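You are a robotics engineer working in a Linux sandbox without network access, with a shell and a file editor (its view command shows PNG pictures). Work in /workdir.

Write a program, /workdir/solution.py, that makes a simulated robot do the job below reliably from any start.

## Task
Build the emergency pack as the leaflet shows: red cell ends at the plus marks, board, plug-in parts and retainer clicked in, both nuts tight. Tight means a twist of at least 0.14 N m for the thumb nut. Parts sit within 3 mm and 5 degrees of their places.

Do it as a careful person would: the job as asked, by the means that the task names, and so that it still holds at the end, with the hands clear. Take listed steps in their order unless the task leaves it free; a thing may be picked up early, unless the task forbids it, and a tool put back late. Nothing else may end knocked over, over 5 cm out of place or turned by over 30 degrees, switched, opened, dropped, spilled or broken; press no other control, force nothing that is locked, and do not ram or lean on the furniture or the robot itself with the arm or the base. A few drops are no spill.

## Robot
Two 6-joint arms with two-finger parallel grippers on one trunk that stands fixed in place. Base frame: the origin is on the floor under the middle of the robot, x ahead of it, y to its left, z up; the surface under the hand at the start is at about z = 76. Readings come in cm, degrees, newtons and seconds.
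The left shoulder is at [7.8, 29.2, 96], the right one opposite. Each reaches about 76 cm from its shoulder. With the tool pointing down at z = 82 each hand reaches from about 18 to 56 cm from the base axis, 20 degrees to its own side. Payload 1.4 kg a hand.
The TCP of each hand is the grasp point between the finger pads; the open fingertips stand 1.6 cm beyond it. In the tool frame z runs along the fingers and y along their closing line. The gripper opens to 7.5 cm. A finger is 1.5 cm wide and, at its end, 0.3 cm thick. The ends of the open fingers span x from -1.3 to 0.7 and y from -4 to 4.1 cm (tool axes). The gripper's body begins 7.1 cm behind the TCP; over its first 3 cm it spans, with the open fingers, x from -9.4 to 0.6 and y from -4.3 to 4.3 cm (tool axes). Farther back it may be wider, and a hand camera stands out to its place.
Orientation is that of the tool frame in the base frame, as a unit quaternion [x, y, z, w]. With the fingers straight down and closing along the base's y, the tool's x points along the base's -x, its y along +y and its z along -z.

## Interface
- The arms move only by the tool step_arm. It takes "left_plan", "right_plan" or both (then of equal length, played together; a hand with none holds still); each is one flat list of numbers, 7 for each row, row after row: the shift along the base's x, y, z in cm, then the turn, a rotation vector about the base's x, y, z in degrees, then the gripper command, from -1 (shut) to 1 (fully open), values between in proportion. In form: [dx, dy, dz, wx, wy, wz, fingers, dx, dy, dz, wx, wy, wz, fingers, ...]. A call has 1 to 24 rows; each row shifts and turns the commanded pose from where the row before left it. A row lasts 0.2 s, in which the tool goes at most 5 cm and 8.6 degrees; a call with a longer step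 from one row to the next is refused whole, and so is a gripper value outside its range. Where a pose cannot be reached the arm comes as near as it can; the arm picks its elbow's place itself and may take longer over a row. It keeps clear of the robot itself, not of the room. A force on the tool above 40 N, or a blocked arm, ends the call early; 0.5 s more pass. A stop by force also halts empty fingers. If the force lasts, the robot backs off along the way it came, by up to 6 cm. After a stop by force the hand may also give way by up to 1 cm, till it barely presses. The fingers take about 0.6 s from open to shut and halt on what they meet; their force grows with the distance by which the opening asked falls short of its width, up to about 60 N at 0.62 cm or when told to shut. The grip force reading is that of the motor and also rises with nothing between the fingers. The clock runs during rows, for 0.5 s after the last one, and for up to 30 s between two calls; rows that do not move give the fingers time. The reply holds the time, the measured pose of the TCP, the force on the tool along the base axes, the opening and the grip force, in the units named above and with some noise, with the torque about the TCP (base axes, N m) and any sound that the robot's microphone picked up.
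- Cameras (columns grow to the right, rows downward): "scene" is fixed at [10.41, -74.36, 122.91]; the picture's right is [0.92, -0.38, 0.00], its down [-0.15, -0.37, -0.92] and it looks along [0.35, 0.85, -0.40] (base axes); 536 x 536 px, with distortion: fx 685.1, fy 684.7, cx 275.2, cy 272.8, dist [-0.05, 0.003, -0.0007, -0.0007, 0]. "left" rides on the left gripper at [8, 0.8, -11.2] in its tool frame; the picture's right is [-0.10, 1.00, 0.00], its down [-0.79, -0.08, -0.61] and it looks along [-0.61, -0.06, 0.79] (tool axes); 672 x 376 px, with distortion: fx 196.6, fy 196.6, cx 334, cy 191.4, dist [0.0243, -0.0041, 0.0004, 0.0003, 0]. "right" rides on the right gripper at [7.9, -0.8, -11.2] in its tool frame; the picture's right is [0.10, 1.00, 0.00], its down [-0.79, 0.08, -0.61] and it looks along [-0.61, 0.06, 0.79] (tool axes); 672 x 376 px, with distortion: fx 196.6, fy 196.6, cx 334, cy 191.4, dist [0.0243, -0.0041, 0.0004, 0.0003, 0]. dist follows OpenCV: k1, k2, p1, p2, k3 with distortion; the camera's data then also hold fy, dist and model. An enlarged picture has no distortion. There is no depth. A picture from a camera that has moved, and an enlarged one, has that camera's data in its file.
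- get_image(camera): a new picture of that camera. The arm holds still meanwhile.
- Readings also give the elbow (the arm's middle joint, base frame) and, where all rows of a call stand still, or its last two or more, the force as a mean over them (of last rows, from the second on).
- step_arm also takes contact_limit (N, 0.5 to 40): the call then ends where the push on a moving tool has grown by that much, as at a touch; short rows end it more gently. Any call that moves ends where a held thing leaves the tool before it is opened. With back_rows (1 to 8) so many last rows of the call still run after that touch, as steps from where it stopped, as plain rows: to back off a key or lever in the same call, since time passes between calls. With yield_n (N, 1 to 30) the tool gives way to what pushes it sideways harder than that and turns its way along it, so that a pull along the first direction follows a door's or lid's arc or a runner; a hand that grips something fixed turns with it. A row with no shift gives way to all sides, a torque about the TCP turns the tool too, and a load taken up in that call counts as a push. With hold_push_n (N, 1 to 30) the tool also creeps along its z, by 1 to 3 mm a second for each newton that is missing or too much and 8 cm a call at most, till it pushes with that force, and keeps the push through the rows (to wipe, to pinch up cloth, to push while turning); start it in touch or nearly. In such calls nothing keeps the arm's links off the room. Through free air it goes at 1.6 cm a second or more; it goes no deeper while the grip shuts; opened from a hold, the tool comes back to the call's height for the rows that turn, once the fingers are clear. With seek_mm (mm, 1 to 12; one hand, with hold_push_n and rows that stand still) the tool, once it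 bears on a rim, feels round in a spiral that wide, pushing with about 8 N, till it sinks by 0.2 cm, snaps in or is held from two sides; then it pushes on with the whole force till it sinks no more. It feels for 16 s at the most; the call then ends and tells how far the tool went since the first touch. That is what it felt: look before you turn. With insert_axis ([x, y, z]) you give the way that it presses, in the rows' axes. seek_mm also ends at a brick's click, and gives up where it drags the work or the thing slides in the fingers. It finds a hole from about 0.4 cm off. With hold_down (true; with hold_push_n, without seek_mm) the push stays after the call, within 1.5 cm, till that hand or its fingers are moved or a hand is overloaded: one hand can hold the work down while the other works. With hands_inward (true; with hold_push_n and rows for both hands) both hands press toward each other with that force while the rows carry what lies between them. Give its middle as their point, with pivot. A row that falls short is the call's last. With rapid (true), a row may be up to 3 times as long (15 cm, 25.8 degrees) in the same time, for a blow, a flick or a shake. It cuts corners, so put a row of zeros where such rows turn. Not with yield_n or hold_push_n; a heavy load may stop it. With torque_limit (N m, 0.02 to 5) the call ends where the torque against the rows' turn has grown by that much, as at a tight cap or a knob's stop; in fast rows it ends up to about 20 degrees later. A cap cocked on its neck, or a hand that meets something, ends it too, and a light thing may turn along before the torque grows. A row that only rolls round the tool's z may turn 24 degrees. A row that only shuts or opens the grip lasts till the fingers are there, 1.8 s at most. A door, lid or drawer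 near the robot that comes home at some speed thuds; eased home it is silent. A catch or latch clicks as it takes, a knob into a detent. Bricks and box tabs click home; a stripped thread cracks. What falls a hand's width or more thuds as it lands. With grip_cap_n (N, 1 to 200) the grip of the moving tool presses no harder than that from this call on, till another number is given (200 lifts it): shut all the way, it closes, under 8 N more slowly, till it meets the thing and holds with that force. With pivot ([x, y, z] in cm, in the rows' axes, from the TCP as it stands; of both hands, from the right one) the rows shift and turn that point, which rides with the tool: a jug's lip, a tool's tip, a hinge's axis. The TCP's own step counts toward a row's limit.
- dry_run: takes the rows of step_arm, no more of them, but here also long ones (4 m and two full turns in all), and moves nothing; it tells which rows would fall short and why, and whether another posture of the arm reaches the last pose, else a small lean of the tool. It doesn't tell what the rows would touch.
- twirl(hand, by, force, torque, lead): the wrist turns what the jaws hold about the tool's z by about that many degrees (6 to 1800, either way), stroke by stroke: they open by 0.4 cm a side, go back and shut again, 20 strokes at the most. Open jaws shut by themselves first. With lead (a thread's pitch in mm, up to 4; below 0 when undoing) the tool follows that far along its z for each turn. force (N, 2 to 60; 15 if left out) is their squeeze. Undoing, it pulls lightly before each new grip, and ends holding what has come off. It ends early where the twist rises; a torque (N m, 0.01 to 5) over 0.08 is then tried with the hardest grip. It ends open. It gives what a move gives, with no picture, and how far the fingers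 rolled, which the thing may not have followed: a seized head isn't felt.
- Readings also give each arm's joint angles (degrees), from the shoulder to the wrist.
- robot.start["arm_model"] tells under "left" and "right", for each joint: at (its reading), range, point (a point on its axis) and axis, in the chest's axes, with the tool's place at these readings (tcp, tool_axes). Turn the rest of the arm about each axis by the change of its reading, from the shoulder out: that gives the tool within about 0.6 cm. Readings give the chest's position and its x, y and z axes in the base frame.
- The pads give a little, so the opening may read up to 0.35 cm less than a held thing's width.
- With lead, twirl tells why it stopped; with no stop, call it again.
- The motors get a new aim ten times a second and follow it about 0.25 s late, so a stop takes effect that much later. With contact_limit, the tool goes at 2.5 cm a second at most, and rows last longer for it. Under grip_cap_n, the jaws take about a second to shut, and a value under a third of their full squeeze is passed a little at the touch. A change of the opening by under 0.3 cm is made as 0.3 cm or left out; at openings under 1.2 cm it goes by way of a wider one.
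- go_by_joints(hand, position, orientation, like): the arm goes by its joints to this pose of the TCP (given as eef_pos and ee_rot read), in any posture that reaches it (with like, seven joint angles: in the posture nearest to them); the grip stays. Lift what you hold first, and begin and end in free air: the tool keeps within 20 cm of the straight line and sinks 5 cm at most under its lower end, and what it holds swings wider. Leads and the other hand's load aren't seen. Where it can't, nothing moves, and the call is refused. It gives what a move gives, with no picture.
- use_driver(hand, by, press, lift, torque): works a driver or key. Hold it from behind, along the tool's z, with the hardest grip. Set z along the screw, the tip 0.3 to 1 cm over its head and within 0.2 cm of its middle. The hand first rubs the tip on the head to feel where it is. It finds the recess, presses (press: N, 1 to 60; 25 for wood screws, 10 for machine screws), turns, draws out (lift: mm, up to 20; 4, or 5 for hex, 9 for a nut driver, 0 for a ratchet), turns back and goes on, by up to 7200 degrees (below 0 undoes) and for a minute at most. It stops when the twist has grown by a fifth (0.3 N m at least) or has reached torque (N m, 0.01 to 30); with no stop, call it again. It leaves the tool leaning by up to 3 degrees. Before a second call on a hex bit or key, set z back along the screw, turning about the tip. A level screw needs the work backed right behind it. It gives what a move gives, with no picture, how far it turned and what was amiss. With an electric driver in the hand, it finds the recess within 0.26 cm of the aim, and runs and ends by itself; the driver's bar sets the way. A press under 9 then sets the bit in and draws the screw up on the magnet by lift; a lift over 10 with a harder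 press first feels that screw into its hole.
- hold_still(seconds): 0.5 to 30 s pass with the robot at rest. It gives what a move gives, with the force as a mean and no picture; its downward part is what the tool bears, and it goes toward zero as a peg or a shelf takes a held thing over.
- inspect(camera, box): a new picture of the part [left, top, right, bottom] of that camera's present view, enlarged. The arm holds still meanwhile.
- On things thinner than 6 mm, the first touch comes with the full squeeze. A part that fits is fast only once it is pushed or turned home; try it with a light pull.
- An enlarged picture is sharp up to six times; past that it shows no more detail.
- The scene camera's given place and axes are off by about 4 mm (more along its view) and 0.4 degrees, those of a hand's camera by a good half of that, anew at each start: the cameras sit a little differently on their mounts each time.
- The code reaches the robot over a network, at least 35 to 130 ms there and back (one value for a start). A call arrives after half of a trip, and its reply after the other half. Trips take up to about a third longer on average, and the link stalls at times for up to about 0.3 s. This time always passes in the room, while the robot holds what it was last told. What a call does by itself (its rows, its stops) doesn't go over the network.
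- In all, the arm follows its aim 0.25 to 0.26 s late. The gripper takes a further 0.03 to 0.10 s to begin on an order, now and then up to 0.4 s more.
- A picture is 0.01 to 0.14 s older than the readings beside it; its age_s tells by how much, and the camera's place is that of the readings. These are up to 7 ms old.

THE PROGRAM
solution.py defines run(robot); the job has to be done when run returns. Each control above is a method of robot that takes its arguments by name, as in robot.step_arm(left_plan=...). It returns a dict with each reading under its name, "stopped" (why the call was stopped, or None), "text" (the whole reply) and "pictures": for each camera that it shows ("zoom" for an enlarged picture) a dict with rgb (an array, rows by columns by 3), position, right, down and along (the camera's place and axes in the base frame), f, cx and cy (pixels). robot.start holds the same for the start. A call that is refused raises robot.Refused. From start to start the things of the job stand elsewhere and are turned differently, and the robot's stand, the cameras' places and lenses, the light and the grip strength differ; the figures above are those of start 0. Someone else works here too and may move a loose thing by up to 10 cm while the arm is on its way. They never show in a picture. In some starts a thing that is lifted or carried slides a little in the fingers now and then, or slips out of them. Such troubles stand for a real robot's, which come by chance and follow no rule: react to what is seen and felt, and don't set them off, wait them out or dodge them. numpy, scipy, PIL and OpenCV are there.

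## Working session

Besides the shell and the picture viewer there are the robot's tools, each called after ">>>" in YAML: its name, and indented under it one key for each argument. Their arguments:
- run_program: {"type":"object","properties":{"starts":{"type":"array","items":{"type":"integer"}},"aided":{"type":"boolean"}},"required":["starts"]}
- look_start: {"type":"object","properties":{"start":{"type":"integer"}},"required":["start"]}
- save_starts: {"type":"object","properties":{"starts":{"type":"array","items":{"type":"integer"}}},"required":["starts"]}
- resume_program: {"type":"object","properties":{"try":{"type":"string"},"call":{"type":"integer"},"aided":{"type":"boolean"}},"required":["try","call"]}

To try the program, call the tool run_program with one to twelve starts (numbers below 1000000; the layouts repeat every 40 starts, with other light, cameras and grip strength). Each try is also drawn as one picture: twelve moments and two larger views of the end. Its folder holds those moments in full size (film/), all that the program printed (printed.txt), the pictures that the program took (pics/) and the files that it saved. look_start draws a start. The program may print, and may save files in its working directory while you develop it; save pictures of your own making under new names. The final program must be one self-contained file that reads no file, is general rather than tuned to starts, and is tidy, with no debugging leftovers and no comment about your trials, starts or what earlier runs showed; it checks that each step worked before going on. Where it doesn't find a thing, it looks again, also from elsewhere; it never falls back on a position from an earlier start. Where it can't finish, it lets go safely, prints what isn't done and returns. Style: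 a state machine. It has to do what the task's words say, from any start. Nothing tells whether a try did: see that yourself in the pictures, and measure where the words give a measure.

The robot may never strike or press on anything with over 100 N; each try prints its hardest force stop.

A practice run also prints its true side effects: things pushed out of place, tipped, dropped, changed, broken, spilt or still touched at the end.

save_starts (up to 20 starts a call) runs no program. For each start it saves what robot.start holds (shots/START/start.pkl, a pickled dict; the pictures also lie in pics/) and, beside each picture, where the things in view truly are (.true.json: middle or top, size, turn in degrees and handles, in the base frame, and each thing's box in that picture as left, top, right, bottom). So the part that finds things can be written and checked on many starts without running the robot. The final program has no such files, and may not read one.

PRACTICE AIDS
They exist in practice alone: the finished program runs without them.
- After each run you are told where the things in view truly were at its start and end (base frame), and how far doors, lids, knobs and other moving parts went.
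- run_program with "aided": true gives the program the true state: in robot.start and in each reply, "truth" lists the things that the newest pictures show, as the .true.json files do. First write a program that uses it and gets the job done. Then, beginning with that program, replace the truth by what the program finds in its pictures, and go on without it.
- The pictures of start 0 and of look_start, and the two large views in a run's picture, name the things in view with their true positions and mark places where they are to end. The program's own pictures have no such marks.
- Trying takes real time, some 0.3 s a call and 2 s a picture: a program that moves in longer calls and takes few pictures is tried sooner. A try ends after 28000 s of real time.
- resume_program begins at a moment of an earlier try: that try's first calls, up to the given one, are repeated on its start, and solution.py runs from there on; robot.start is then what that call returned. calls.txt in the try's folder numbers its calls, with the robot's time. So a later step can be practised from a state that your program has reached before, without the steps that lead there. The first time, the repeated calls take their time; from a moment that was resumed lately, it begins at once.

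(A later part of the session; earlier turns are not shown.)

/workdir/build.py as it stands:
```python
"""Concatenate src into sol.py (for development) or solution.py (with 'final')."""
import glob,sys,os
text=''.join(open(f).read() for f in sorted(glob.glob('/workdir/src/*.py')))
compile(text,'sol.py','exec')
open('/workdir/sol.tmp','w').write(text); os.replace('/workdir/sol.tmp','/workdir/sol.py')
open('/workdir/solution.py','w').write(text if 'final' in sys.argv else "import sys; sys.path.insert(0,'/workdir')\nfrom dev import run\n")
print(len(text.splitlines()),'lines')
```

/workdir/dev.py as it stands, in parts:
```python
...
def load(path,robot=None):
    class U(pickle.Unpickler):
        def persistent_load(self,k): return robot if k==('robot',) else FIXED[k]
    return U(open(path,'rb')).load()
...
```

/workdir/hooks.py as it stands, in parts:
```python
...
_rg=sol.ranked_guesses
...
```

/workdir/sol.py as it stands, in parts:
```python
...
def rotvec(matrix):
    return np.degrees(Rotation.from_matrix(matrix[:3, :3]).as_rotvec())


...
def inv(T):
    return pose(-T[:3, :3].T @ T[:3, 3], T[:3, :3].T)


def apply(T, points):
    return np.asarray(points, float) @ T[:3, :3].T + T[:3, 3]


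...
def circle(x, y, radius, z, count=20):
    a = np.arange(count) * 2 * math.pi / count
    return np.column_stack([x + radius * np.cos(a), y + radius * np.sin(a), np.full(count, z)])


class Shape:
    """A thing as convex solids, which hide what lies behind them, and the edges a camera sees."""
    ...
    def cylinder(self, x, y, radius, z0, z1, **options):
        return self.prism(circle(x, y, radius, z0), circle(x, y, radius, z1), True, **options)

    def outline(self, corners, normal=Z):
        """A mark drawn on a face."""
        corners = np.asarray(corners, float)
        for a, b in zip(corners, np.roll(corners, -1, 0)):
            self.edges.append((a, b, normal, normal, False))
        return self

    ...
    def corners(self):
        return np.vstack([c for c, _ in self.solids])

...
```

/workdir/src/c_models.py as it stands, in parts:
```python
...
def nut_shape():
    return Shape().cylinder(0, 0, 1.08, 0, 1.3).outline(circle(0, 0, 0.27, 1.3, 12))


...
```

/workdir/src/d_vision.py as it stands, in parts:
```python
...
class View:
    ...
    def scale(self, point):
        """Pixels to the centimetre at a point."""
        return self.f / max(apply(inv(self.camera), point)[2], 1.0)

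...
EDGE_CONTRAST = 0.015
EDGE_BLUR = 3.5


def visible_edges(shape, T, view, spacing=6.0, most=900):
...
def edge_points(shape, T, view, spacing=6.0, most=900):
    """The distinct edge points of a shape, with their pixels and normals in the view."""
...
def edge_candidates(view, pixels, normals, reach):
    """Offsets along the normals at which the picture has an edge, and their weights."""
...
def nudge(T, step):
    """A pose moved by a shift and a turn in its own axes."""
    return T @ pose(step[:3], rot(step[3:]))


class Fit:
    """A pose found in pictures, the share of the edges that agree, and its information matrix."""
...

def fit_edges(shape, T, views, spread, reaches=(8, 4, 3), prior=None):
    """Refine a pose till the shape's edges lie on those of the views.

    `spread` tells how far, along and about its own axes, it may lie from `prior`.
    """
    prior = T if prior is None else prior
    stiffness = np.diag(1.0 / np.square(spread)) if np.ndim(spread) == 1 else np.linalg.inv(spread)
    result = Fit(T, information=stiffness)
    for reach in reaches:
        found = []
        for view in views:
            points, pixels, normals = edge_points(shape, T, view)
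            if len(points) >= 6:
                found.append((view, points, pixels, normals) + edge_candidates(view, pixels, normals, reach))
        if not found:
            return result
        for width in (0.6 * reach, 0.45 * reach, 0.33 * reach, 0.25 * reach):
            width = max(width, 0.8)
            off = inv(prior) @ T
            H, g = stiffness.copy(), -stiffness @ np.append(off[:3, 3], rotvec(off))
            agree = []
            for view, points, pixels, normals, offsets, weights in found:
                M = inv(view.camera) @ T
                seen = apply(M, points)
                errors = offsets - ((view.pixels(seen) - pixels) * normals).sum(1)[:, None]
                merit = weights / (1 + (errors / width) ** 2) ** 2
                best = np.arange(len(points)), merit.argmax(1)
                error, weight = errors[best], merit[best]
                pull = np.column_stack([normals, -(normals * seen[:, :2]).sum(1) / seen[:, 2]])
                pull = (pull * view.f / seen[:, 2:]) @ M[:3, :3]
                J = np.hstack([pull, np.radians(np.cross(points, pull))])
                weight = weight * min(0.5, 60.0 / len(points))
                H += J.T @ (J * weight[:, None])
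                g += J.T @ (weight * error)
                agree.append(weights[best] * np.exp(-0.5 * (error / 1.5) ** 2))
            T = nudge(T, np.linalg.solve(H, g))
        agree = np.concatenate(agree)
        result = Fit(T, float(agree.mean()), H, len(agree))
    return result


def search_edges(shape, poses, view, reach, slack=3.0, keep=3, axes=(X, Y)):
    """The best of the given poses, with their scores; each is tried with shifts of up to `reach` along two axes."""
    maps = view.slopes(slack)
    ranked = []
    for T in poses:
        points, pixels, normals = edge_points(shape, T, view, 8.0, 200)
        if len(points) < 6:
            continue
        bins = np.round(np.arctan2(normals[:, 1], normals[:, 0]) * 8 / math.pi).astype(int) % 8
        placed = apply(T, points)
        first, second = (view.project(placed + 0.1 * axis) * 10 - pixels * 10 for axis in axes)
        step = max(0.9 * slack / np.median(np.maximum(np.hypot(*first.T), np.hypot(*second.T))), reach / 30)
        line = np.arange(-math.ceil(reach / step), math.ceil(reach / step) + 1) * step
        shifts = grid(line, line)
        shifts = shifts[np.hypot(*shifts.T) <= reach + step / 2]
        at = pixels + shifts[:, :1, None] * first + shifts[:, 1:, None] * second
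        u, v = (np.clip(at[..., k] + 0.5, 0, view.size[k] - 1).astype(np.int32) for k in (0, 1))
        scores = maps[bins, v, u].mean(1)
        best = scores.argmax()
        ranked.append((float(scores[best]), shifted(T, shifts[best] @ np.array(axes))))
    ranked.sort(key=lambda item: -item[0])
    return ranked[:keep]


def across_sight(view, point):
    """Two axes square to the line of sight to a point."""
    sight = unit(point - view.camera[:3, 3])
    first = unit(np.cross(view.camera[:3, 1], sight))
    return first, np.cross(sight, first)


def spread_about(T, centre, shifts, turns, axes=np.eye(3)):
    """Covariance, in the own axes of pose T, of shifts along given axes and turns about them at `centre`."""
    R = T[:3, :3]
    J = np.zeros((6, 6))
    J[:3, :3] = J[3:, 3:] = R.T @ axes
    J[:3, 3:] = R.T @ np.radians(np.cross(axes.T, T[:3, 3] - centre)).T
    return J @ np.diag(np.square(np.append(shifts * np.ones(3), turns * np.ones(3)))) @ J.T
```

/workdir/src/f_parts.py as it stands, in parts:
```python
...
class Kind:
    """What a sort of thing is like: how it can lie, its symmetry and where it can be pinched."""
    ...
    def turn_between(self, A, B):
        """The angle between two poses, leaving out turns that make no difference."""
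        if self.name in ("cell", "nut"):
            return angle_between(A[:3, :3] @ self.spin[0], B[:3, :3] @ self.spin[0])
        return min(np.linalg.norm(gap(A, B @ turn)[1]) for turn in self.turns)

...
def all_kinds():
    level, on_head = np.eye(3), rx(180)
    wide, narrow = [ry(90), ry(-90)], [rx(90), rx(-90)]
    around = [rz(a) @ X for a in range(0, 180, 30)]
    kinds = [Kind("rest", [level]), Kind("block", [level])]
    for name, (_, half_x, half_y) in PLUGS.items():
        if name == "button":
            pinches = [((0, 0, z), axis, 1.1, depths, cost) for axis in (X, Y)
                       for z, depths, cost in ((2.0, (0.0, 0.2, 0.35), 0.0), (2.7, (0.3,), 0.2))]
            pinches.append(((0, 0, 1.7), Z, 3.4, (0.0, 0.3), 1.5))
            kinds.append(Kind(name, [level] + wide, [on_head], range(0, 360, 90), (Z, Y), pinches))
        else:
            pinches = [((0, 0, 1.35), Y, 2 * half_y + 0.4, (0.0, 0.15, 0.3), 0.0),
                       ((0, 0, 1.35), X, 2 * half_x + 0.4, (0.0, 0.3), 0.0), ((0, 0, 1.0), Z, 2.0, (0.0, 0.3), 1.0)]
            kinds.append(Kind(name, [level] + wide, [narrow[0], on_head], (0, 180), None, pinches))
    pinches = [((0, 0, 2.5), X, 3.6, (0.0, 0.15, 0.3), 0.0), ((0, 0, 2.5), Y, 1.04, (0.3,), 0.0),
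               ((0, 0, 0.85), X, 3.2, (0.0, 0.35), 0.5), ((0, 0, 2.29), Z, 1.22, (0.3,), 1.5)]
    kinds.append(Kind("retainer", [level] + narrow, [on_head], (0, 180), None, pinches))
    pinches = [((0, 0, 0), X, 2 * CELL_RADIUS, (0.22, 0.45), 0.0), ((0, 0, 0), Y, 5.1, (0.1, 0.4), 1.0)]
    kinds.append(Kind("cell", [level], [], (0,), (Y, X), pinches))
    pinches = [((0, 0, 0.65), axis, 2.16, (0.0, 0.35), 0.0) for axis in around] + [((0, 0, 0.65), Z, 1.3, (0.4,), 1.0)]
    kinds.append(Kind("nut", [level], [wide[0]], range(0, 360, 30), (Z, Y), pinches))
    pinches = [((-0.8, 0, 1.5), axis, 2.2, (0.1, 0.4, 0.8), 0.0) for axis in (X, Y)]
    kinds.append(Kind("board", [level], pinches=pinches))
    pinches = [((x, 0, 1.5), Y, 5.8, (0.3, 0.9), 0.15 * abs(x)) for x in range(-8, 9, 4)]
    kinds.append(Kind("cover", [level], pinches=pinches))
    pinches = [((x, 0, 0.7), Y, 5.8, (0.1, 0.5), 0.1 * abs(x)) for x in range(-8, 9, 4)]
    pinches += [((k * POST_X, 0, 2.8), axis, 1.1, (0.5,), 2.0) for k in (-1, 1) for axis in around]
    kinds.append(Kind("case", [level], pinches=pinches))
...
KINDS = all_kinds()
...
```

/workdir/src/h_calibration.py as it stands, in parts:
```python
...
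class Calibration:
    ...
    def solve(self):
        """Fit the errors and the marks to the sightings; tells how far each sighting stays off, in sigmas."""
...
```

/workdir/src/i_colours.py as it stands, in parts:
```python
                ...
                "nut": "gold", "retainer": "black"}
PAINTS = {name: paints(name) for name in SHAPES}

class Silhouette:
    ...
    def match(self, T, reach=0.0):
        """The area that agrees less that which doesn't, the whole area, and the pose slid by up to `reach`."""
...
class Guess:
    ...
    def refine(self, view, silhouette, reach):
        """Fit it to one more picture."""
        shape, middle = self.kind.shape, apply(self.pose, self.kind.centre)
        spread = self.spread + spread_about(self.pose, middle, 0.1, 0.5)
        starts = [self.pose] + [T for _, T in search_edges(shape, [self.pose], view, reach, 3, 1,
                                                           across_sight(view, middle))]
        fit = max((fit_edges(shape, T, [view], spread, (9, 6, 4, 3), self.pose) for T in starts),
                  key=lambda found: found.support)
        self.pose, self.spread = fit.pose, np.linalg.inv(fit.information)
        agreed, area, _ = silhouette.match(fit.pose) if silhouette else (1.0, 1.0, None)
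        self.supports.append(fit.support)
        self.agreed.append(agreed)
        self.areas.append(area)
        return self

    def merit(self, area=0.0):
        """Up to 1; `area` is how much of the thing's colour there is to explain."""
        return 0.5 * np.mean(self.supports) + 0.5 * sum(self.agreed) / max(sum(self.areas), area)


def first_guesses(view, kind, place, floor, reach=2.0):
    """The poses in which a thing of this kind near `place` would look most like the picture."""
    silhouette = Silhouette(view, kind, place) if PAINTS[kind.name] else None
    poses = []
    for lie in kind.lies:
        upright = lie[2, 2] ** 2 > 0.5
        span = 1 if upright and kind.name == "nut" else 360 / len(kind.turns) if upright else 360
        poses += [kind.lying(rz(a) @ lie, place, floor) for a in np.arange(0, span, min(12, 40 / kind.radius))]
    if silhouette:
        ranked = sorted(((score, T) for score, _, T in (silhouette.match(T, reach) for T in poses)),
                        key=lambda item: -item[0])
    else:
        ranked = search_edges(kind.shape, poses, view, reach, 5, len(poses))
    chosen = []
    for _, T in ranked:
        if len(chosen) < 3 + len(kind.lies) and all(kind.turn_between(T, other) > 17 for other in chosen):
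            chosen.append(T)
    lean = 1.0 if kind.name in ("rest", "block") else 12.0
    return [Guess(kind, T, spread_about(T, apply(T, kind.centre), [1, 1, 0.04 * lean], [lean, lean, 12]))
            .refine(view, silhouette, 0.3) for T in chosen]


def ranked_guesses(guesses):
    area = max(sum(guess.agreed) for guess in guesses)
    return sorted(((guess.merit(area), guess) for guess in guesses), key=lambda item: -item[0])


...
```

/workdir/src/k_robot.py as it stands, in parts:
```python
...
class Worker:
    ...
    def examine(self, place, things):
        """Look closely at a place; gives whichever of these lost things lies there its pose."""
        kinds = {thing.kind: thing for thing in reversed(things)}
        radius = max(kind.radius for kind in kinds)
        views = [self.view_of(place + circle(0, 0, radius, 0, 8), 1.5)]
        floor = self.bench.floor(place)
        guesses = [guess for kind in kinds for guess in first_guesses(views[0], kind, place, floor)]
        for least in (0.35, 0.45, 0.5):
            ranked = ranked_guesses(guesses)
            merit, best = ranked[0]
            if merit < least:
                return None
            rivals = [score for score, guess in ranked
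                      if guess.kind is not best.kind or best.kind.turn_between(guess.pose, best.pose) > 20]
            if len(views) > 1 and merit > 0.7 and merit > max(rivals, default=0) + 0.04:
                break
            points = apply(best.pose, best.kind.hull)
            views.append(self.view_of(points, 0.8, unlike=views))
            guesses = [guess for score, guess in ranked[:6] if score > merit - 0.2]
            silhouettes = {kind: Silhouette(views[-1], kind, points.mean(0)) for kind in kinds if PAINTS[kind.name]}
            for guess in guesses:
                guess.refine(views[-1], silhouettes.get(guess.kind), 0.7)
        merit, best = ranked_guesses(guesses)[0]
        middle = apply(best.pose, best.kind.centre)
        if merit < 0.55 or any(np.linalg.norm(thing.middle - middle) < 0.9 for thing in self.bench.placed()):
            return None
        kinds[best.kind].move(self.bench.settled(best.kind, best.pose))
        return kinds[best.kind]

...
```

View /workdir/tmp/a.png

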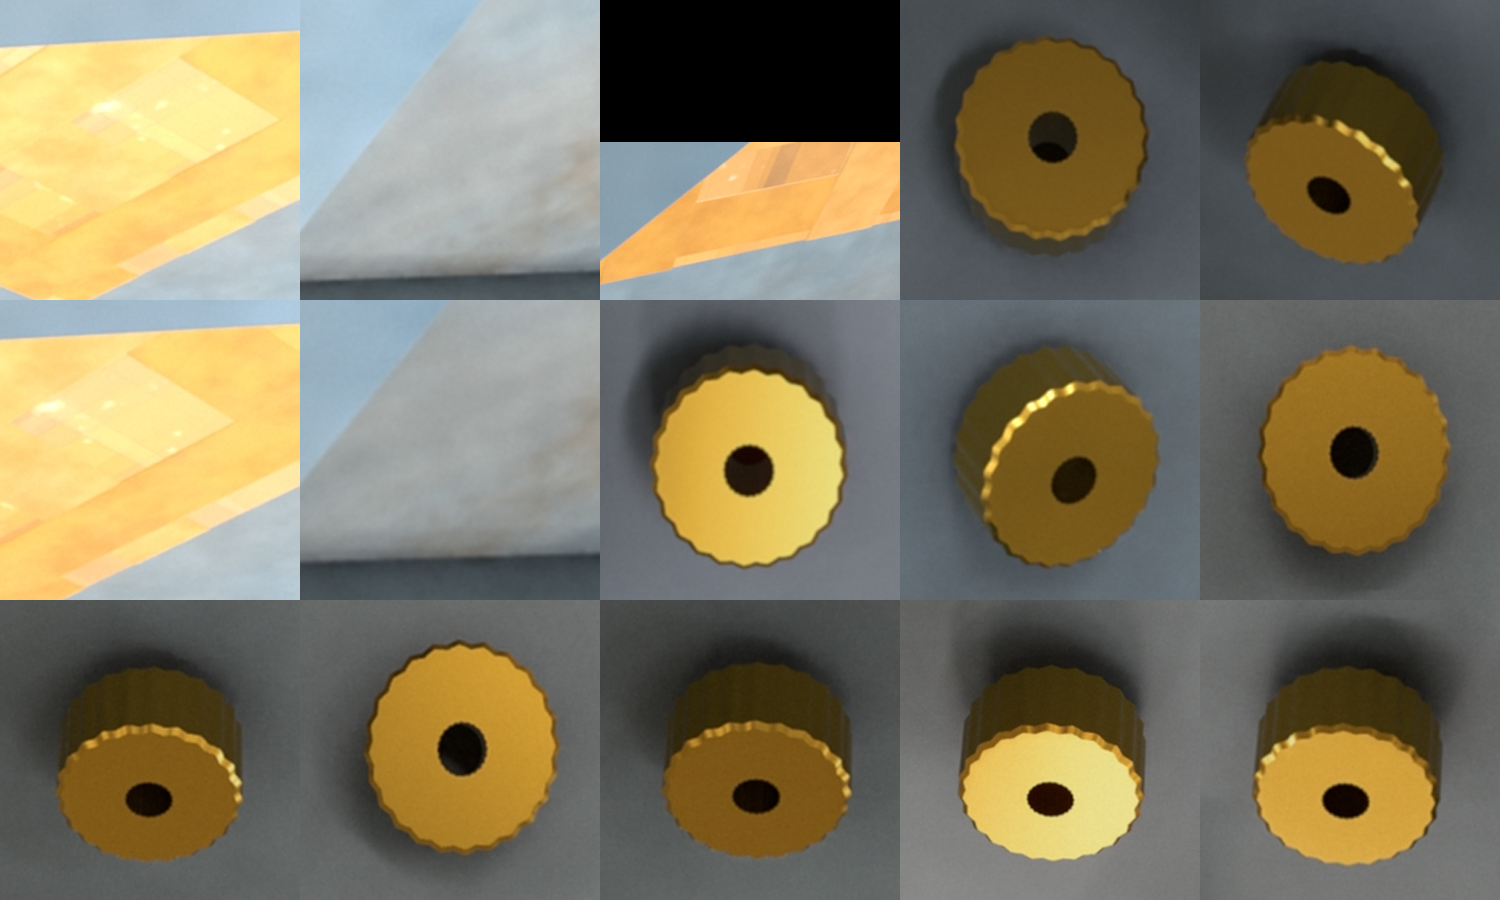

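```bash
cd /workdir && cat > ed.py <<'E'
"""Small editing helpers."""
def sub(f,a,b,c=1):
    f='/workdir/src/'+f if '/' not in f else f
    s=open(f).read(); assert a in s,(f,a); open(f,'w').write(s.replace(a,b) if c==0 else s.replace(a,b,c))
def between(f,a,b,new):
    """Replace from the start of a up to (not including) b; b None = end of file."""
    f='/workdir/src/'+f if '/' not in f else f
    s=open(f).read(); i=s.index(a); j=len(s) if b is None else s.index(b,i+1); open(f,'w').write(s[:i]+new+s[j:])
E
python3 - <<'E'
from ed import *
sub('c_models.py','''    return Shape().cylinder(0, 0, 1.08, 0, 1.3).outline(circle(0, 0, 0.27, 1.3, 12))''',
'''    shape = Shape().cylinder(0, 0, 0.7, 0, 0.36, edges=False).cylinder(0, 0, 1.08, 0.36, 1.3)
    return shape.outline(circle(0, 0, 0.26, 1.3, 12))''')
between('d_vision.py','def fit_edges','def search_edges','''def fit_edges(shape, T, views, spread, reaches=(8, 4, 3), prior=None):
    """Refine a pose till the shape's edges lie on those of the views.

    `spread` tells how far, along and about its own axes, it may lie from `prior`. The shape may swell a little.
    """
    prior = T if prior is None else prior
    stiffness = np.eye(7) / SIZE_DOUBT ** 2
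    stiffness[:6, :6] = np.diag(1.0 / np.square(spread)) if np.ndim(spread) == 1 else np.linalg.inv(spread)
    result, swell = Fit(T, information=stiffness[:6, :6]), 0.0
    low, high = shape.corners().min(0), shape.corners().max(0)
    for reach in reaches:
        found = []
        for view in views:
            points, pixels, normals = edge_points(shape, T, view)
            if len(points) >= 6:
                found.append((view, points, pixels, normals) + edge_candidates(view, pixels, normals, reach))
        if not found:
            return result
        for width in (0.6 * reach, 0.45 * reach, 0.33 * reach, 0.25 * reach):
            width = max(width, 0.8)
            off = inv(prior) @ T
            H, g = stiffness.copy(), -stiffness @ np.concatenate([off[:3, 3], rotvec(off), [swell]])
            agree = []
            for view, points, pixels, normals, offsets, weights in found:
                M, outward = inv(view.camera) @ T, (2 * points - low - high) / (high - low).max()
                seen = apply(M, points + swell * outward)
                errors = offsets - ((view.pixels(seen) - pixels) * normals).sum(1)[:, None]
                merit = weights / (1 + (errors / width) ** 2) ** 2
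                best = np.arange(len(points)), merit.argmax(1)
                error, weight = errors[best], merit[best]
                pull = np.column_stack([normals, -(normals * seen[:, :2]).sum(1) / seen[:, 2]])
                pull = (pull * view.f / seen[:, 2:]) @ M[:3, :3]
                J = np.column_stack([pull, np.radians(np.cross(points, pull)), (pull * outward).sum(1)])
                weight = weight * min(0.5, 60.0 / len(points))
                H += J.T @ (J * weight[:, None])
                g += J.T @ (weight * error)
                agree.append(weights[best] * np.exp(-0.5 * (error / 1.5) ** 2))
            step = np.linalg.solve(H, g)
            T, swell = nudge(T, step[:6]), swell + step[6]
        agree = np.concatenate(agree)
        result = Fit(T, float(agree.mean()), H[:6, :6] - np.outer(H[6, :6], H[6, :6]) / H[6, 6], len(agree))
        result.swell = swell
    return result


''')
sub('d_vision.py','EDGE_BLUR = 3.5\n','EDGE_BLUR = 3.5\nSIZE_DOUBT = 0.02\n')
sub('d_vision.py','''def spread_about(''','''def find_shape(shape, T, view, spread, reach):
    """The best fit of a shape to a picture, within about `reach` of pose T."""
    axes = across_sight(view, apply(T, shape.corners().mean(0)))
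    slack = max(3.0, reach * view.scale(T[:3, 3]) / 12)
    starts = [T] + [start for _, start in search_edges(shape, [T], view, reach, slack, 1, axes)]
    fits = [fit_edges(shape, start, [view], spread, (int(3 * slack), int(2 * slack), 4, 3), T) for start in starts]
    return max(fits, key=lambda fit: fit.support)


def spread_about(''')
between('i_colours.py','        shape, middle = self.kind.shape, apply','        self.pose, self.spread = fit.pose','''        spread = self.spread + spread_about(self.pose, apply(self.pose, self.kind.centre), 0.1, 0.5)
        fit = find_shape(self.kind.shape, self.pose, view, spread, reach)
''')
sub('i_colours.py','''        return 0.5 * np.mean(self.supports) + 0.5 * sum(self.agreed) / max(sum(self.areas), area)''',
'''        weight = COLOUR_WEIGHTS.get(self.kind.name, 0.35)
        return (1 - weight) * np.mean(self.supports) + weight * sum(self.agreed) / max(sum(self.areas), area)''')
sub('i_colours.py','PAINTS = {','COLOUR_WEIGHTS = {"rest": 0.0, "block": 0.0, "board": 0.0, "case": 0.0, "retainer": 0.1, "lamp": 0.25}\nPAINTS = {')
between('i_colours.py','    if silhouette:\n        ranked','    lean = 1.0','''    rankings = [search_edges(kind.shape, poses, view, reach, 5, len(poses))]
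    if silhouette:
        rankings.append(sorted(((score, T) for score, _, T in (silhouette.match(T, reach) for T in poses)),
                               key=lambda item: -item[0]))
    chosen = []
    for ranked in rankings:
        best = []
        for _, T in ranked:
            if len(best) < 2 + len(kind.lies) and all(kind.turn_between(T, other) > 17 for other in best):
                best.append(T)
        chosen += best
''')
between('k_robot.py','        for least in (0.35','            rivals =','''        enough = 0.42 if radius > 6 else 0.55
        for least in (enough - 0.17, enough - 0.08, enough - 0.04):
            ranked = ranked_guesses(guesses)
            merit, best = ranked[0]
            if merit < least:
                return None
''')
sub('k_robot.py','''            if len(views) > 1 and merit > 0.7 and merit > max(rivals, default=0) + 0.04:''','''            if len(views) > 1 and merit > enough + 0.1 and merit > max(rivals, default=0) + 0.04:''')
sub('k_robot.py','if merit < 0.55 or','if merit < enough or')
sub('f_parts.py','kinds = [Kind("rest", [level]), Kind("block", [level])]','kinds = [Kind("rest", [level], turns=(0, 180)), Kind("block", [level])]')
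sub('f_parts.py','''pinches = [((0, 0, 0.65), axis, 2.16, (0.0, 0.35), 0.0) for axis in around] + [((0, 0, 0.65), Z, 1.3, (0.4,), 1.0)]''',
'''pinches = [((0, 0, 0.8), axis, 2.16, (0.2, 0.5), 0.0) for axis in around] + [((0, 0, 0.65), Z, 1.3, (0.4,), 1.0)]''')
E
python3 build.py; cat > tmp/n5.py <<'E'
import dev; from dev import *
for st in (0,7,16):
  for f in sorted(glob.glob(f'runs/013_start{st}/dbg/*.pkl'))[38:]:
    n=f.split('_')[-1][:-4]
    if n not in('retainer','lamp','board','rest','block','mains','button'): continue
    v,items=load(f); T=items[0][1]; k=KINDS[n]; place=apply(T,k.centre); v.screens=v.screens[:2]
    t0=time.time(); G=first_guesses(v,k,place,76.0 if place[2]<76.9 or k.radius>6 else 76.6); R=dev._rg(G); g=R[0][1]
    print(st,f[-16:-4],' | '.join(f'{m:.2f} s{h.supports[-1]:.2f} a{h.agreed[-1]/h.areas[-1]:.2f} d{h.kind.turn_between(h.pose,g.pose):.0f}' for m,h in R[:4]),f'{time.time()-t0:.1f}s')
E
./py tmp/n5.py
```

```text
1922 lines
0 bg/040_board 0.80 s0.80 a0.05 d0 | 0.80 s0.80 a0.05 d0 | 0.42 s0.42 a-0.25 d180 | 0.37 s0.37 a-0.25 d180 2.4s
0 bg/041_board 0.81 s0.81 a0.10 d0 | 0.81 s0.81 a0.10 d0 | 0.44 s0.44 a-0.14 d180 | 0.43 s0.43 a-0.13 d180 2.5s
0 bg/042_board 0.14 s0.14 a-0.78 d0 | 0.13 s0.13 a-0.78 d4 | 0.13 s0.13 a-0.84 d175 | 0.13 s0.13 a-0.92 d23 2.4s
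0 bg/043_board 0.13 s0.13 a-0.80 d0 | 0.09 s0.09 a-0.67 d14 | 0.09 s0.09 a-0.69 d34 | 0.08 s0.08 a-0.78 d150 2.1s
0 bg/044_board 0.18 s0.18 a-0.82 d0 | 0.18 s0.18 a-0.64 d13 | 0.16 s0.16 a-0.83 d154 | 0.16 s0.16 a-0.72 d178 2.2s
0 bg/045_board 0.34 s0.34 a-0.35 d0 | 0.33 s0.33 a-0.39 d5 | 0.29 s0.29 a-0.18 d179 | 0.29 s0.29 a-0.15 d179 2.4s
0 dbg/046_rest 0.55 s0.55 a1.00 d0 | 0.14 s0.14 a1.00 d56 | 0.14 s0.14 a1.00 d32 0.8s
0 dbg/047_rest 0.58 s0.58 a1.00 d0 | 0.18 s0.18 a1.00 d21 | 0.14 s0.14 a1.00 d22 1.0s
0 dbg/048_rest 0.57 s0.57 a1.00 d0 | 0.17 s0.17 a1.00 d22 | 0.15 s0.15 a1.00 d56 1.0s
7 bg/043_board 0.18 s0.18 a-0.75 d0 | 0.17 s0.17 a-0.87 d175 | 0.15 s0.15 a-0.75 d20 | 0.13 s0.13 a-0.64 d43 2.1s
7 bg/044_board 0.28 s0.28 a-0.43 d0 | 0.27 s0.27 a-0.55 d178 | 0.26 s0.26 a-0.46 d8 | 0.23 s0.23 a-0.53 d180 2.2s
7 bg/045_board 0.79 s0.79 a0.13 d0 | 0.79 s0.79 a0.13 d0 | 0.47 s0.47 a-0.23 d180 | 0.37 s0.37 a-0.24 d179 2.3s
7 bg/046_board 0.86 s0.86 a0.14 d0 | 0.86 s0.86 a0.14 d0 | 0.44 s0.44 a-0.27 d180 | 0.38 s0.38 a-0.25 d178 2.6s
7 bg/047_board 0.84 s0.84 a-0.33 d0 | 0.63 s0.63 a-0.40 d1 | 0.44 s0.44 a-0.48 d180 | 0.42 s0.42 a-0.53 d180 2.7s
7 bg/048_board 0.17 s0.17 a-0.62 d0 | 0.16 s0.16 a-0.64 d1 | 0.13 s0.13 a-0.74 d179 | 0.12 s0.12 a-0.59 d16 2.1s
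7 dbg/049_rest 0.17 s0.17 a1.00 d0 | 0.16 s0.16 a1.00 d43 | 0.15 s0.15 a1.00 d86 0.9s
7 dbg/050_rest 0.13 s0.13 a1.00 d0 | 0.12 s0.12 a1.00 d87 | 0.11 s0.11 a1.00 d22 0.9s
7 dbg/051_rest 0.12 s0.12 a1.00 d0 | 0.11 s0.11 a1.00 d33 | 0.10 s0.10 a1.00 d21 1.4s
7 dbg/052_rest 0.19 s0.19 a1.00 d0 | 0.12 s0.12 a1.00 d20 | 0.09 s0.09 a1.00 d85 0.9s
7 g/059_button 0.57 s0.36 a0.96 d0 | 0.53 s0.46 a0.67 d100 | 0.51 s0.38 a0.80 d14 | 0.47 s0.35 a0.73 d40 2.4s
7 g/060_button 0.45 s0.47 a0.41 d0 | 0.33 s0.29 a0.39 d174 | 0.23 s0.21 a0.25 d42 | 0.22 s0.22 a0.22 d17 2.2s
7 g/063_button 0.46 s0.47 a0.43 d0 | 0.45 s0.45 a0.44 d166 | 0.43 s0.44 a0.40 d9 | 0.30 s0.42 a0.09 d74 2.1s
7 g/064_button 0.35 s0.21 a0.60 d0 | 0.32 s0.25 a0.44 d143 | 0.30 s0.21 a0.48 d30 | 0.28 s0.19 a0.45 d180 2.6s
7 bg/069_block 0.74 s0.74 a1.00 d0 | 0.35 s0.35 a1.00 d180 | 0.19 s0.19 a1.00 d107 1.2s
7 bg/070_block 0.67 s0.67 a1.00 d0 | 0.38 s0.38 a1.00 d179 | 0.16 s0.16 a1.00 d19 1.8s
7 g/073_button 0.53 s0.49 a0.59 d0 | 0.47 s0.41 a0.58 d5 | 0.46 s0.37 a0.62 d165 | 0.43 s0.37 a0.56 d167 2.1s
7 g/074_button 0.58 s0.38 a0.95 d0 | 0.58 s0.38 a0.95 d3 | 0.56 s0.34 a0.99 d177 | 0.51 s0.41 a0.71 d82 1.9s
7 g/075_button 0.33 s0.35 a0.28 d0 | 0.32 s0.31 a0.33 d175 | 0.30 s0.41 a0.09 d40 | 0.28 s0.16 a0.51 d26 2.4s
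7 g/076_button 0.88 s0.85 a0.92 d0 | 0.78 s0.71 a0.90 d4 | 0.58 s0.48 a0.78 d169 | 0.54 s0.46 a0.87 d92 1.7s
7 g/077_button 0.90 s0.88 a0.94 d0 | 0.73 s0.65 a0.87 d5 | 0.59 s0.47 a0.82 d172 | 0.57 s0.44 a0.82 d173 1.8s
7 bg/078_mains 0.82 s0.86 a0.74 d0 | 0.81 s0.86 a0.73 d0 | 0.66 s0.69 a0.62 d87 | 0.66 s0.69 a0.62 d87 3.1s
7 bg/079_mains 0.77 s0.74 a0.83 d0 | 0.76 s0.71 a0.85 d3 | 0.57 s0.47 a0.76 d83 | 0.51 s0.57 a0.41 d91 5.0s
7 082_retainer 0.78 s0.84 a0.23 d0 | 0.49 s0.51 a0.30 d179 | 0.49 s0.51 a0.26 d179 | 0.41 s0.46 a-0.02 d93 3.1s
7 083_retainer 0.38 s0.39 a0.35 d0 | 0.38 s0.41 a0.08 d7 | 0.28 s0.31 a0.05 d178 | 0.28 s0.28 a0.28 d89 2.2s
7 084_retainer 0.32 s0.40 a-0.42 d0 | 0.29 s0.39 a-0.64 d93 | 0.26 s0.33 a-0.37 d176 | 0.26 s0.35 a-0.61 d89 3.0s
7 085_retainer 0.34 s0.42 a-0.35 d0 | 0.32 s0.39 a-0.32 d4 | 0.29 s0.37 a-0.49 d95 | 0.28 s0.34 a-0.28 d167 2.3s
7 086_retainer 0.33 s0.47 a-0.92 d0 | 0.30 s0.44 a-0.98 d83 | 0.12 s0.19 a-0.51 d90 | 0.12 s0.22 a-0.82 d97 2.1s
7 087_retainer 0.50 s0.51 a0.43 d0 | 0.42 s0.40 a0.56 d164 | 0.39 s0.37 a0.56 d84 | 0.37 s0.35 a0.47 d92 2.0s
7 dbg/088_lamp 0.44 s0.50 a0.25 d0 | 0.40 s0.38 a0.45 d3 | 0.36 s0.45 a0.10 d90 | 0.34 s0.30 a0.45 d175 2.7s
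7 dbg/089_lamp 0.16 s0.22 a-0.02 d0 | 0.11 s0.13 a0.03 d161 | 0.09 s0.12 a0.03 d60 | 0.09 s0.12 a0.01 d166 2.2s
7 dbg/090_lamp 0.04 s0.39 a-1.00 d0 | 0.02 s0.33 a-0.92 d124 | -0.05 s0.10 a-0.51 d8 | -0.07 s0.22 a-0.95 d19 2.5s
7 dbg/091_lamp 0.34 s0.24 a0.62 d0 | 0.30 s0.22 a0.54 d90 | 0.28 s0.21 a0.50 d34 | 0.27 s0.18 a0.56 d90 2.9s
7 dbg/092_lamp 0.64 s0.66 a0.57 d0 | 0.63 s0.65 a0.57 d0 | 0.54 s0.61 a0.32 d92 | 0.49 s0.45 a0.61 d86 3.1s
7 dbg/093_lamp 0.71 s0.77 a0.54 d0 | 0.55 s0.52 a0.63 d7 | 0.53 s0.52 a0.55 d91 | 0.51 s0.49 a0.56 d89 4.1s
7 dbg/094_lamp 0.49 s0.72 a-0.21 d0 | 0.35 s0.24 a0.66 d96 | 0.34 s0.24 a0.64 d88 | 0.32 s0.50 a-0.23 d92 2.6s
7 dbg/095_lamp 0.46 s0.72 a-0.31 d0 | 0.28 s0.48 a-0.31 d93 | 0.19 s0.36 a-0.31 d178 | 0.15 s0.34 a-0.45 d86 3.5s
7 dbg/096_lamp 0.41 s0.29 a0.74 d0 | 0.38 s0.26 a0.75 d83 | 0.35 s0.21 a0.75 d80 | 0.32 s0.21 a0.66 d99 2.6s
7 dbg/097_lamp 0.41 s0.29 a0.78 d0 | 0.35 s0.22 a0.75 d171 | 0.33 s0.23 a0.65 d112 | 0.32 s0.16 a0.78 d93 1.9s
7 dbg/098_lamp 0.03 s0.04 a-0.01 d0 | 0.02 s0.07 a-0.11 d180 | 0.02 s0.05 a-0.07 d104 | 0.02 s0.05 a-0.08 d119 2.5s
16 bg/040_board 0.82 s0.82 a0.20 d0 | 0.82 s0.82 a0.20 d0 | 0.46 s0.46 a-0.21 d179 | 0.41 s0.41 a-0.14 d180 2.3s
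16 bg/041_board 0.83 s0.83 a-0.16 d0 | 0.82 s0.82 a-0.16 d0 | 0.37 s0.37 a-0.31 d180 | 0.16 s0.16 a-0.41 d19 3.2s
16 bg/042_board 0.23 s0.23 a-0.55 d0 | 0.21 s0.21 a-0.64 d18 | 0.18 s0.18 a-0.70 d171 | 0.17 s0.17 a-0.63 d177 2.3s
16 bg/043_board 0.16 s0.16 a-0.76 d0 | 0.15 s0.15 a-0.78 d177 | 0.12 s0.12 a-0.67 d22 | 0.12 s0.12 a-0.67 d161 2.1s
16 bg/044_board 0.17 s0.17 a-0.69 d0 | 0.14 s0.14 a-0.78 d172 | 0.13 s0.13 a-0.64 d165 | 0.13 s0.13 a-0.76 d30 2.2s
16 bg/045_board 0.35 s0.35 a-0.38 d0 | 0.34 s0.34 a-0.40 d7 | 0.32 s0.32 a-0.31 d180 | 0.30 s0.30 a-0.35 d180 2.2s
16 dbg/046_rest 0.15 s0.15 a1.00 d0 | 0.15 s0.15 a1.00 d29 | 0.14 s0.14 a1.00 d23 0.8s
16 dbg/047_rest 0.14 s0.14 a1.00 d0 | 0.13 s0.13 a1.00 d59 | 0.12 s0.12 a1.00 d22 1.0s
16 dbg/048_rest 0.17 s0.17 a1.00 d0 | 0.12 s0.12 a1.00 d21 | 0.11 s0.11 a1.00 d20 1.2s
16 dbg/049_rest 0.14 s0.14 a1.00 d0 | 0.13 s0.13 a1.00 d22 | 0.13 s0.13 a1.00 d27 0.9s
16 g/058_button 0.35 s0.27 a0.51 d0 | 0.33 s0.24 a0.50 d175 | 0.25 s0.26 a0.24 d180 | 0.24 s0.13 a0.45 d158 2.2s
16 g/060_button 0.46 s0.35 a0.68 d0 | 0.39 s0.21 a0.72 d4 | 0.38 s0.24 a0.62 d176 | 0.35 s0.15 a0.73 d169 2.2s
16 g/061_button -0.12 s0.08 a-0.49 d0 | -0.13 s0.06 a-0.50 d21 | -0.16 s0.10 a-0.64 d161 | -0.17 s0.07 a-0.63 d29 1.9s
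16 g/066_button 0.44 s0.24 a0.81 d0 | 0.42 s0.21 a0.80 d179 | 0.41 s0.27 a0.66 d176 | 0.39 s0.14 a0.85 d19 2.2s
16 g/067_button 0.28 s0.21 a0.41 d0 | 0.25 s0.19 a0.35 d176 | 0.24 s0.18 a0.35 d46 | 0.19 s0.11 a0.35 d24 1.8s
16 g/068_button 0.46 s0.27 a0.84 d0 | 0.44 s0.21 a0.90 d130 | 0.42 s0.22 a0.80 d13 | 0.41 s0.22 a0.76 d167 2.6s
16 g/069_button -0.04 s0.19 a-0.47 d0 | -0.04 s0.20 a-0.48 d89 | -0.10 s0.10 a-0.46 d162 | -0.15 s0.06 a-0.54 d32 1.7s
16 g/070_button 0.40 s0.26 a0.67 d0 | 0.39 s0.24 a0.67 d3 | 0.38 s0.24 a0.65 d180 | 0.36 s0.15 a0.77 d166 2.5s
16 g/071_button 0.25 s0.27 a0.22 d0 | 0.25 s0.24 a0.26 d42 | 0.23 s0.25 a0.19 d174 | 0.19 s0.22 a0.15 d137 2.6s
16 bg/074_block 0.31 s0.31 a1.00 d0 | 0.30 s0.30 a1.00 d179 | 0.12 s0.12 a1.00 d19 1.4s
16 bg/075_block 0.29 s0.29 a1.00 d0 | 0.27 s0.27 a1.00 d179 | 0.16 s0.16 a1.00 d19 1.4s
16 bg/076_block 0.26 s0.26 a1.00 d0 | 0.25 s0.25 a1.00 d179 | 0.11 s0.11 a1.00 d162 1.3s
16 bg/077_block 0.38 s0.38 a1.00 d0 | 0.34 s0.34 a1.00 d180 | 0.16 s0.16 a1.00 d20 1.4s
16 g/080_button 0.34 s0.23 a0.53 d0 | 0.31 s0.21 a0.50 d165 | 0.26 s0.22 a0.32 d175 | 0.25 s0.21 a0.33 d44 2.0s
16 g/081_button 0.10 s0.28 a-0.22 d0 | 0.10 s0.23 a-0.15 d124 | 0.10 s0.24 a-0.15 d57 | 0.10 s0.22 a-0.14 d61 2.3s
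16 g/082_button 0.36 s0.21 a0.63 d0 | 0.34 s0.28 a0.46 d42 | 0.32 s0.27 a0.42 d131 | 0.32 s0.14 a0.65 d174 2.5s
16 g/083_button -0.08 s0.17 a-0.54 d0 | -0.09 s0.20 a-0.64 d176 | -0.14 s0.11 a-0.59 d22 | -0.16 s0.30 a-1.00 d90 1.2s
16 g/084_button 0.20 s0.27 a0.08 d0 | 0.18 s0.30 a-0.04 d93 | 0.15 s0.25 a-0.02 d86 | 0.15 s0.22 a0.03 d148 2.4s
16 g/085_button 0.59 s0.40 a0.98 d0 | 0.57 s0.39 a0.98 d36 | 0.57 s0.39 a0.98 d33 | 0.50 s0.29 a0.97 d179 2.1s
16 g/086_button 0.34 s0.18 a0.63 d0 | 0.31 s0.23 a0.47 d54 | 0.31 s0.25 a0.43 d26 | 0.29 s0.18 a0.49 d162 2.5s
16 g/087_button 0.43 s0.13 a0.97 d0 | 0.40 s0.11 a0.95 d173 | 0.39 s0.08 a0.97 d169 | 0.38 s0.09 a0.93 d33 1.2s
16 g/088_button 0.34 s0.29 a0.44 d0 | 0.31 s0.24 a0.44 d171 | 0.29 s0.20 a0.45 d141 | 0.26 s0.20 a0.38 d31 1.8s
16 bg/089_mains 0.10 s0.20 a-0.10 d0 | 0.08 s0.25 a-0.21 d43 | 0.07 s0.17 a-0.12 d88 | 0.03 s0.15 a-0.19 d122 3.4s
16 bg/090_mains 0.01 s0.02 a-0.00 d0 | 0.00 s0.02 a-0.04 d111 | 0.00 s0.00 a0.00 d144 | -0.00 s0.02 a-0.03 d157 3.0s
16 bg/091_mains 0.10 s0.19 a-0.07 d0 | 0.07 s0.24 a-0.24 d95 | 0.06 s0.23 a-0.26 d89 | 0.04 s0.21 a-0.27 d89 2.4s
16 bg/092_mains 0.20 s0.25 a0.09 d0 | 0.16 s0.25 a0.01 d88 | 0.16 s0.28 a-0.06 d5 | 0.15 s0.20 a0.08 d44 2.4s
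16 bg/093_mains 0.34 s0.24 a0.51 d0 | 0.31 s0.15 a0.61 d176 | 0.30 s0.17 a0.53 d98 | 0.29 s0.25 a0.37 d95 3.2s
16 bg/094_mains -0.14 s0.33 a-1.00 d0 | -0.15 s0.31 a-1.00 d103 | -0.16 s0.30 a-1.00 d68 | -0.16 s0.29 a-1.00 d82 1.3s
16 bg/095_mains -0.25 s0.08 a-0.85 d0 | -0.25 s0.03 a-0.79 d95 | -0.27 s0.02 a-0.80 d175 | -0.29 s0.03 a-0.89 d171 2.3s
16 098_retainer 0.64 s0.74 a-0.26 d0 | 0.64 s0.73 a-0.25 d0 | 0.40 s0.49 a-0.39 d179 | 0.40 s0.48 a-0.39 d178 2.0s
16 099_retainer 0.29 s0.32 a0.04 d0 | 0.29 s0.31 a0.03 d168 | 0.28 s0.30 a0.09 d37 | 0.28 s0.30 a0.06 d21 1.7s
16 100_retainer 0.29 s0.39 a-0.58 d0 | 0.26 s0.37 a-0.72 d90 | 0.25 s0.34 a-0.62 d91 | 0.21 s0.29 a-0.55 d177 2.0s
16 101_retainer 0.30 s0.39 a-0.50 d0 | 0.28 s0.39 a-0.72 d97 | 0.25 s0.34 a-0.50 d172 | 0.24 s0.34 a-0.65 d86 2.3s
16 102_retainer 0.45 s0.43 a0.64 d0 | 0.40 s0.38 a0.60 d165 | 0.39 s0.37 a0.55 d4 | 0.31 s0.31 a0.31 d97 1.8s
16 103_retainer 0.13 s0.22 a-0.66 d0 | 0.13 s0.25 a-0.96 d91 | 0.13 s0.21 a-0.55 d118 | 0.13 s0.25 a-0.96 d173 1.9s
16 dbg/104_lamp 0.35 s0.16 a0.93 d0 | 0.28 s0.08 a0.86 d63 | 0.26 s0.06 a0.85 d48 | 0.26 s0.06 a0.83 d92 2.5s
16 dbg/105_lamp 0.24 s0.15 a0.49 d0 | 0.23 s0.09 a0.63 d166 | 0.22 s0.10 a0.57 d174 | 0.19 s0.06 a0.55 d20 2.9s
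16 dbg/106_lamp 0.49 s0.35 a0.92 d0 | 0.47 s0.42 a0.77 d85 | 0.42 s0.31 a0.75 d90 | 0.41 s0.26 a0.86 d90 2.9s
16 dbg/107_lamp 0.47 s0.33 a0.99 d0 | 0.47 s0.31 a0.96 d90 | 0.46 s0.30 a0.98 d85 | 0.41 s0.25 a0.91 d90 4.3s
16 dbg/108_lamp 0.43 s0.29 a0.84 d0 | 0.37 s0.23 a0.79 d90 | 0.37 s0.19 a0.90 d168 | 0.33 s0.22 a0.66 d92 4.0s
16 dbg/109_lamp 0.47 s0.31 a0.97 d0 | 0.47 s0.31 a0.96 d178 | 0.47 s0.31 a0.96 d177 | 0.46 s0.30 a0.96 d90 2.6s
16 dbg/110_lamp 0.43 s0.34 a0.98 d0 | 0.40 s0.24 a0.98 d86 | 0.38 s0.33 a0.57 d73 | 0.35 s0.28 a0.63 d175 2.4s
```

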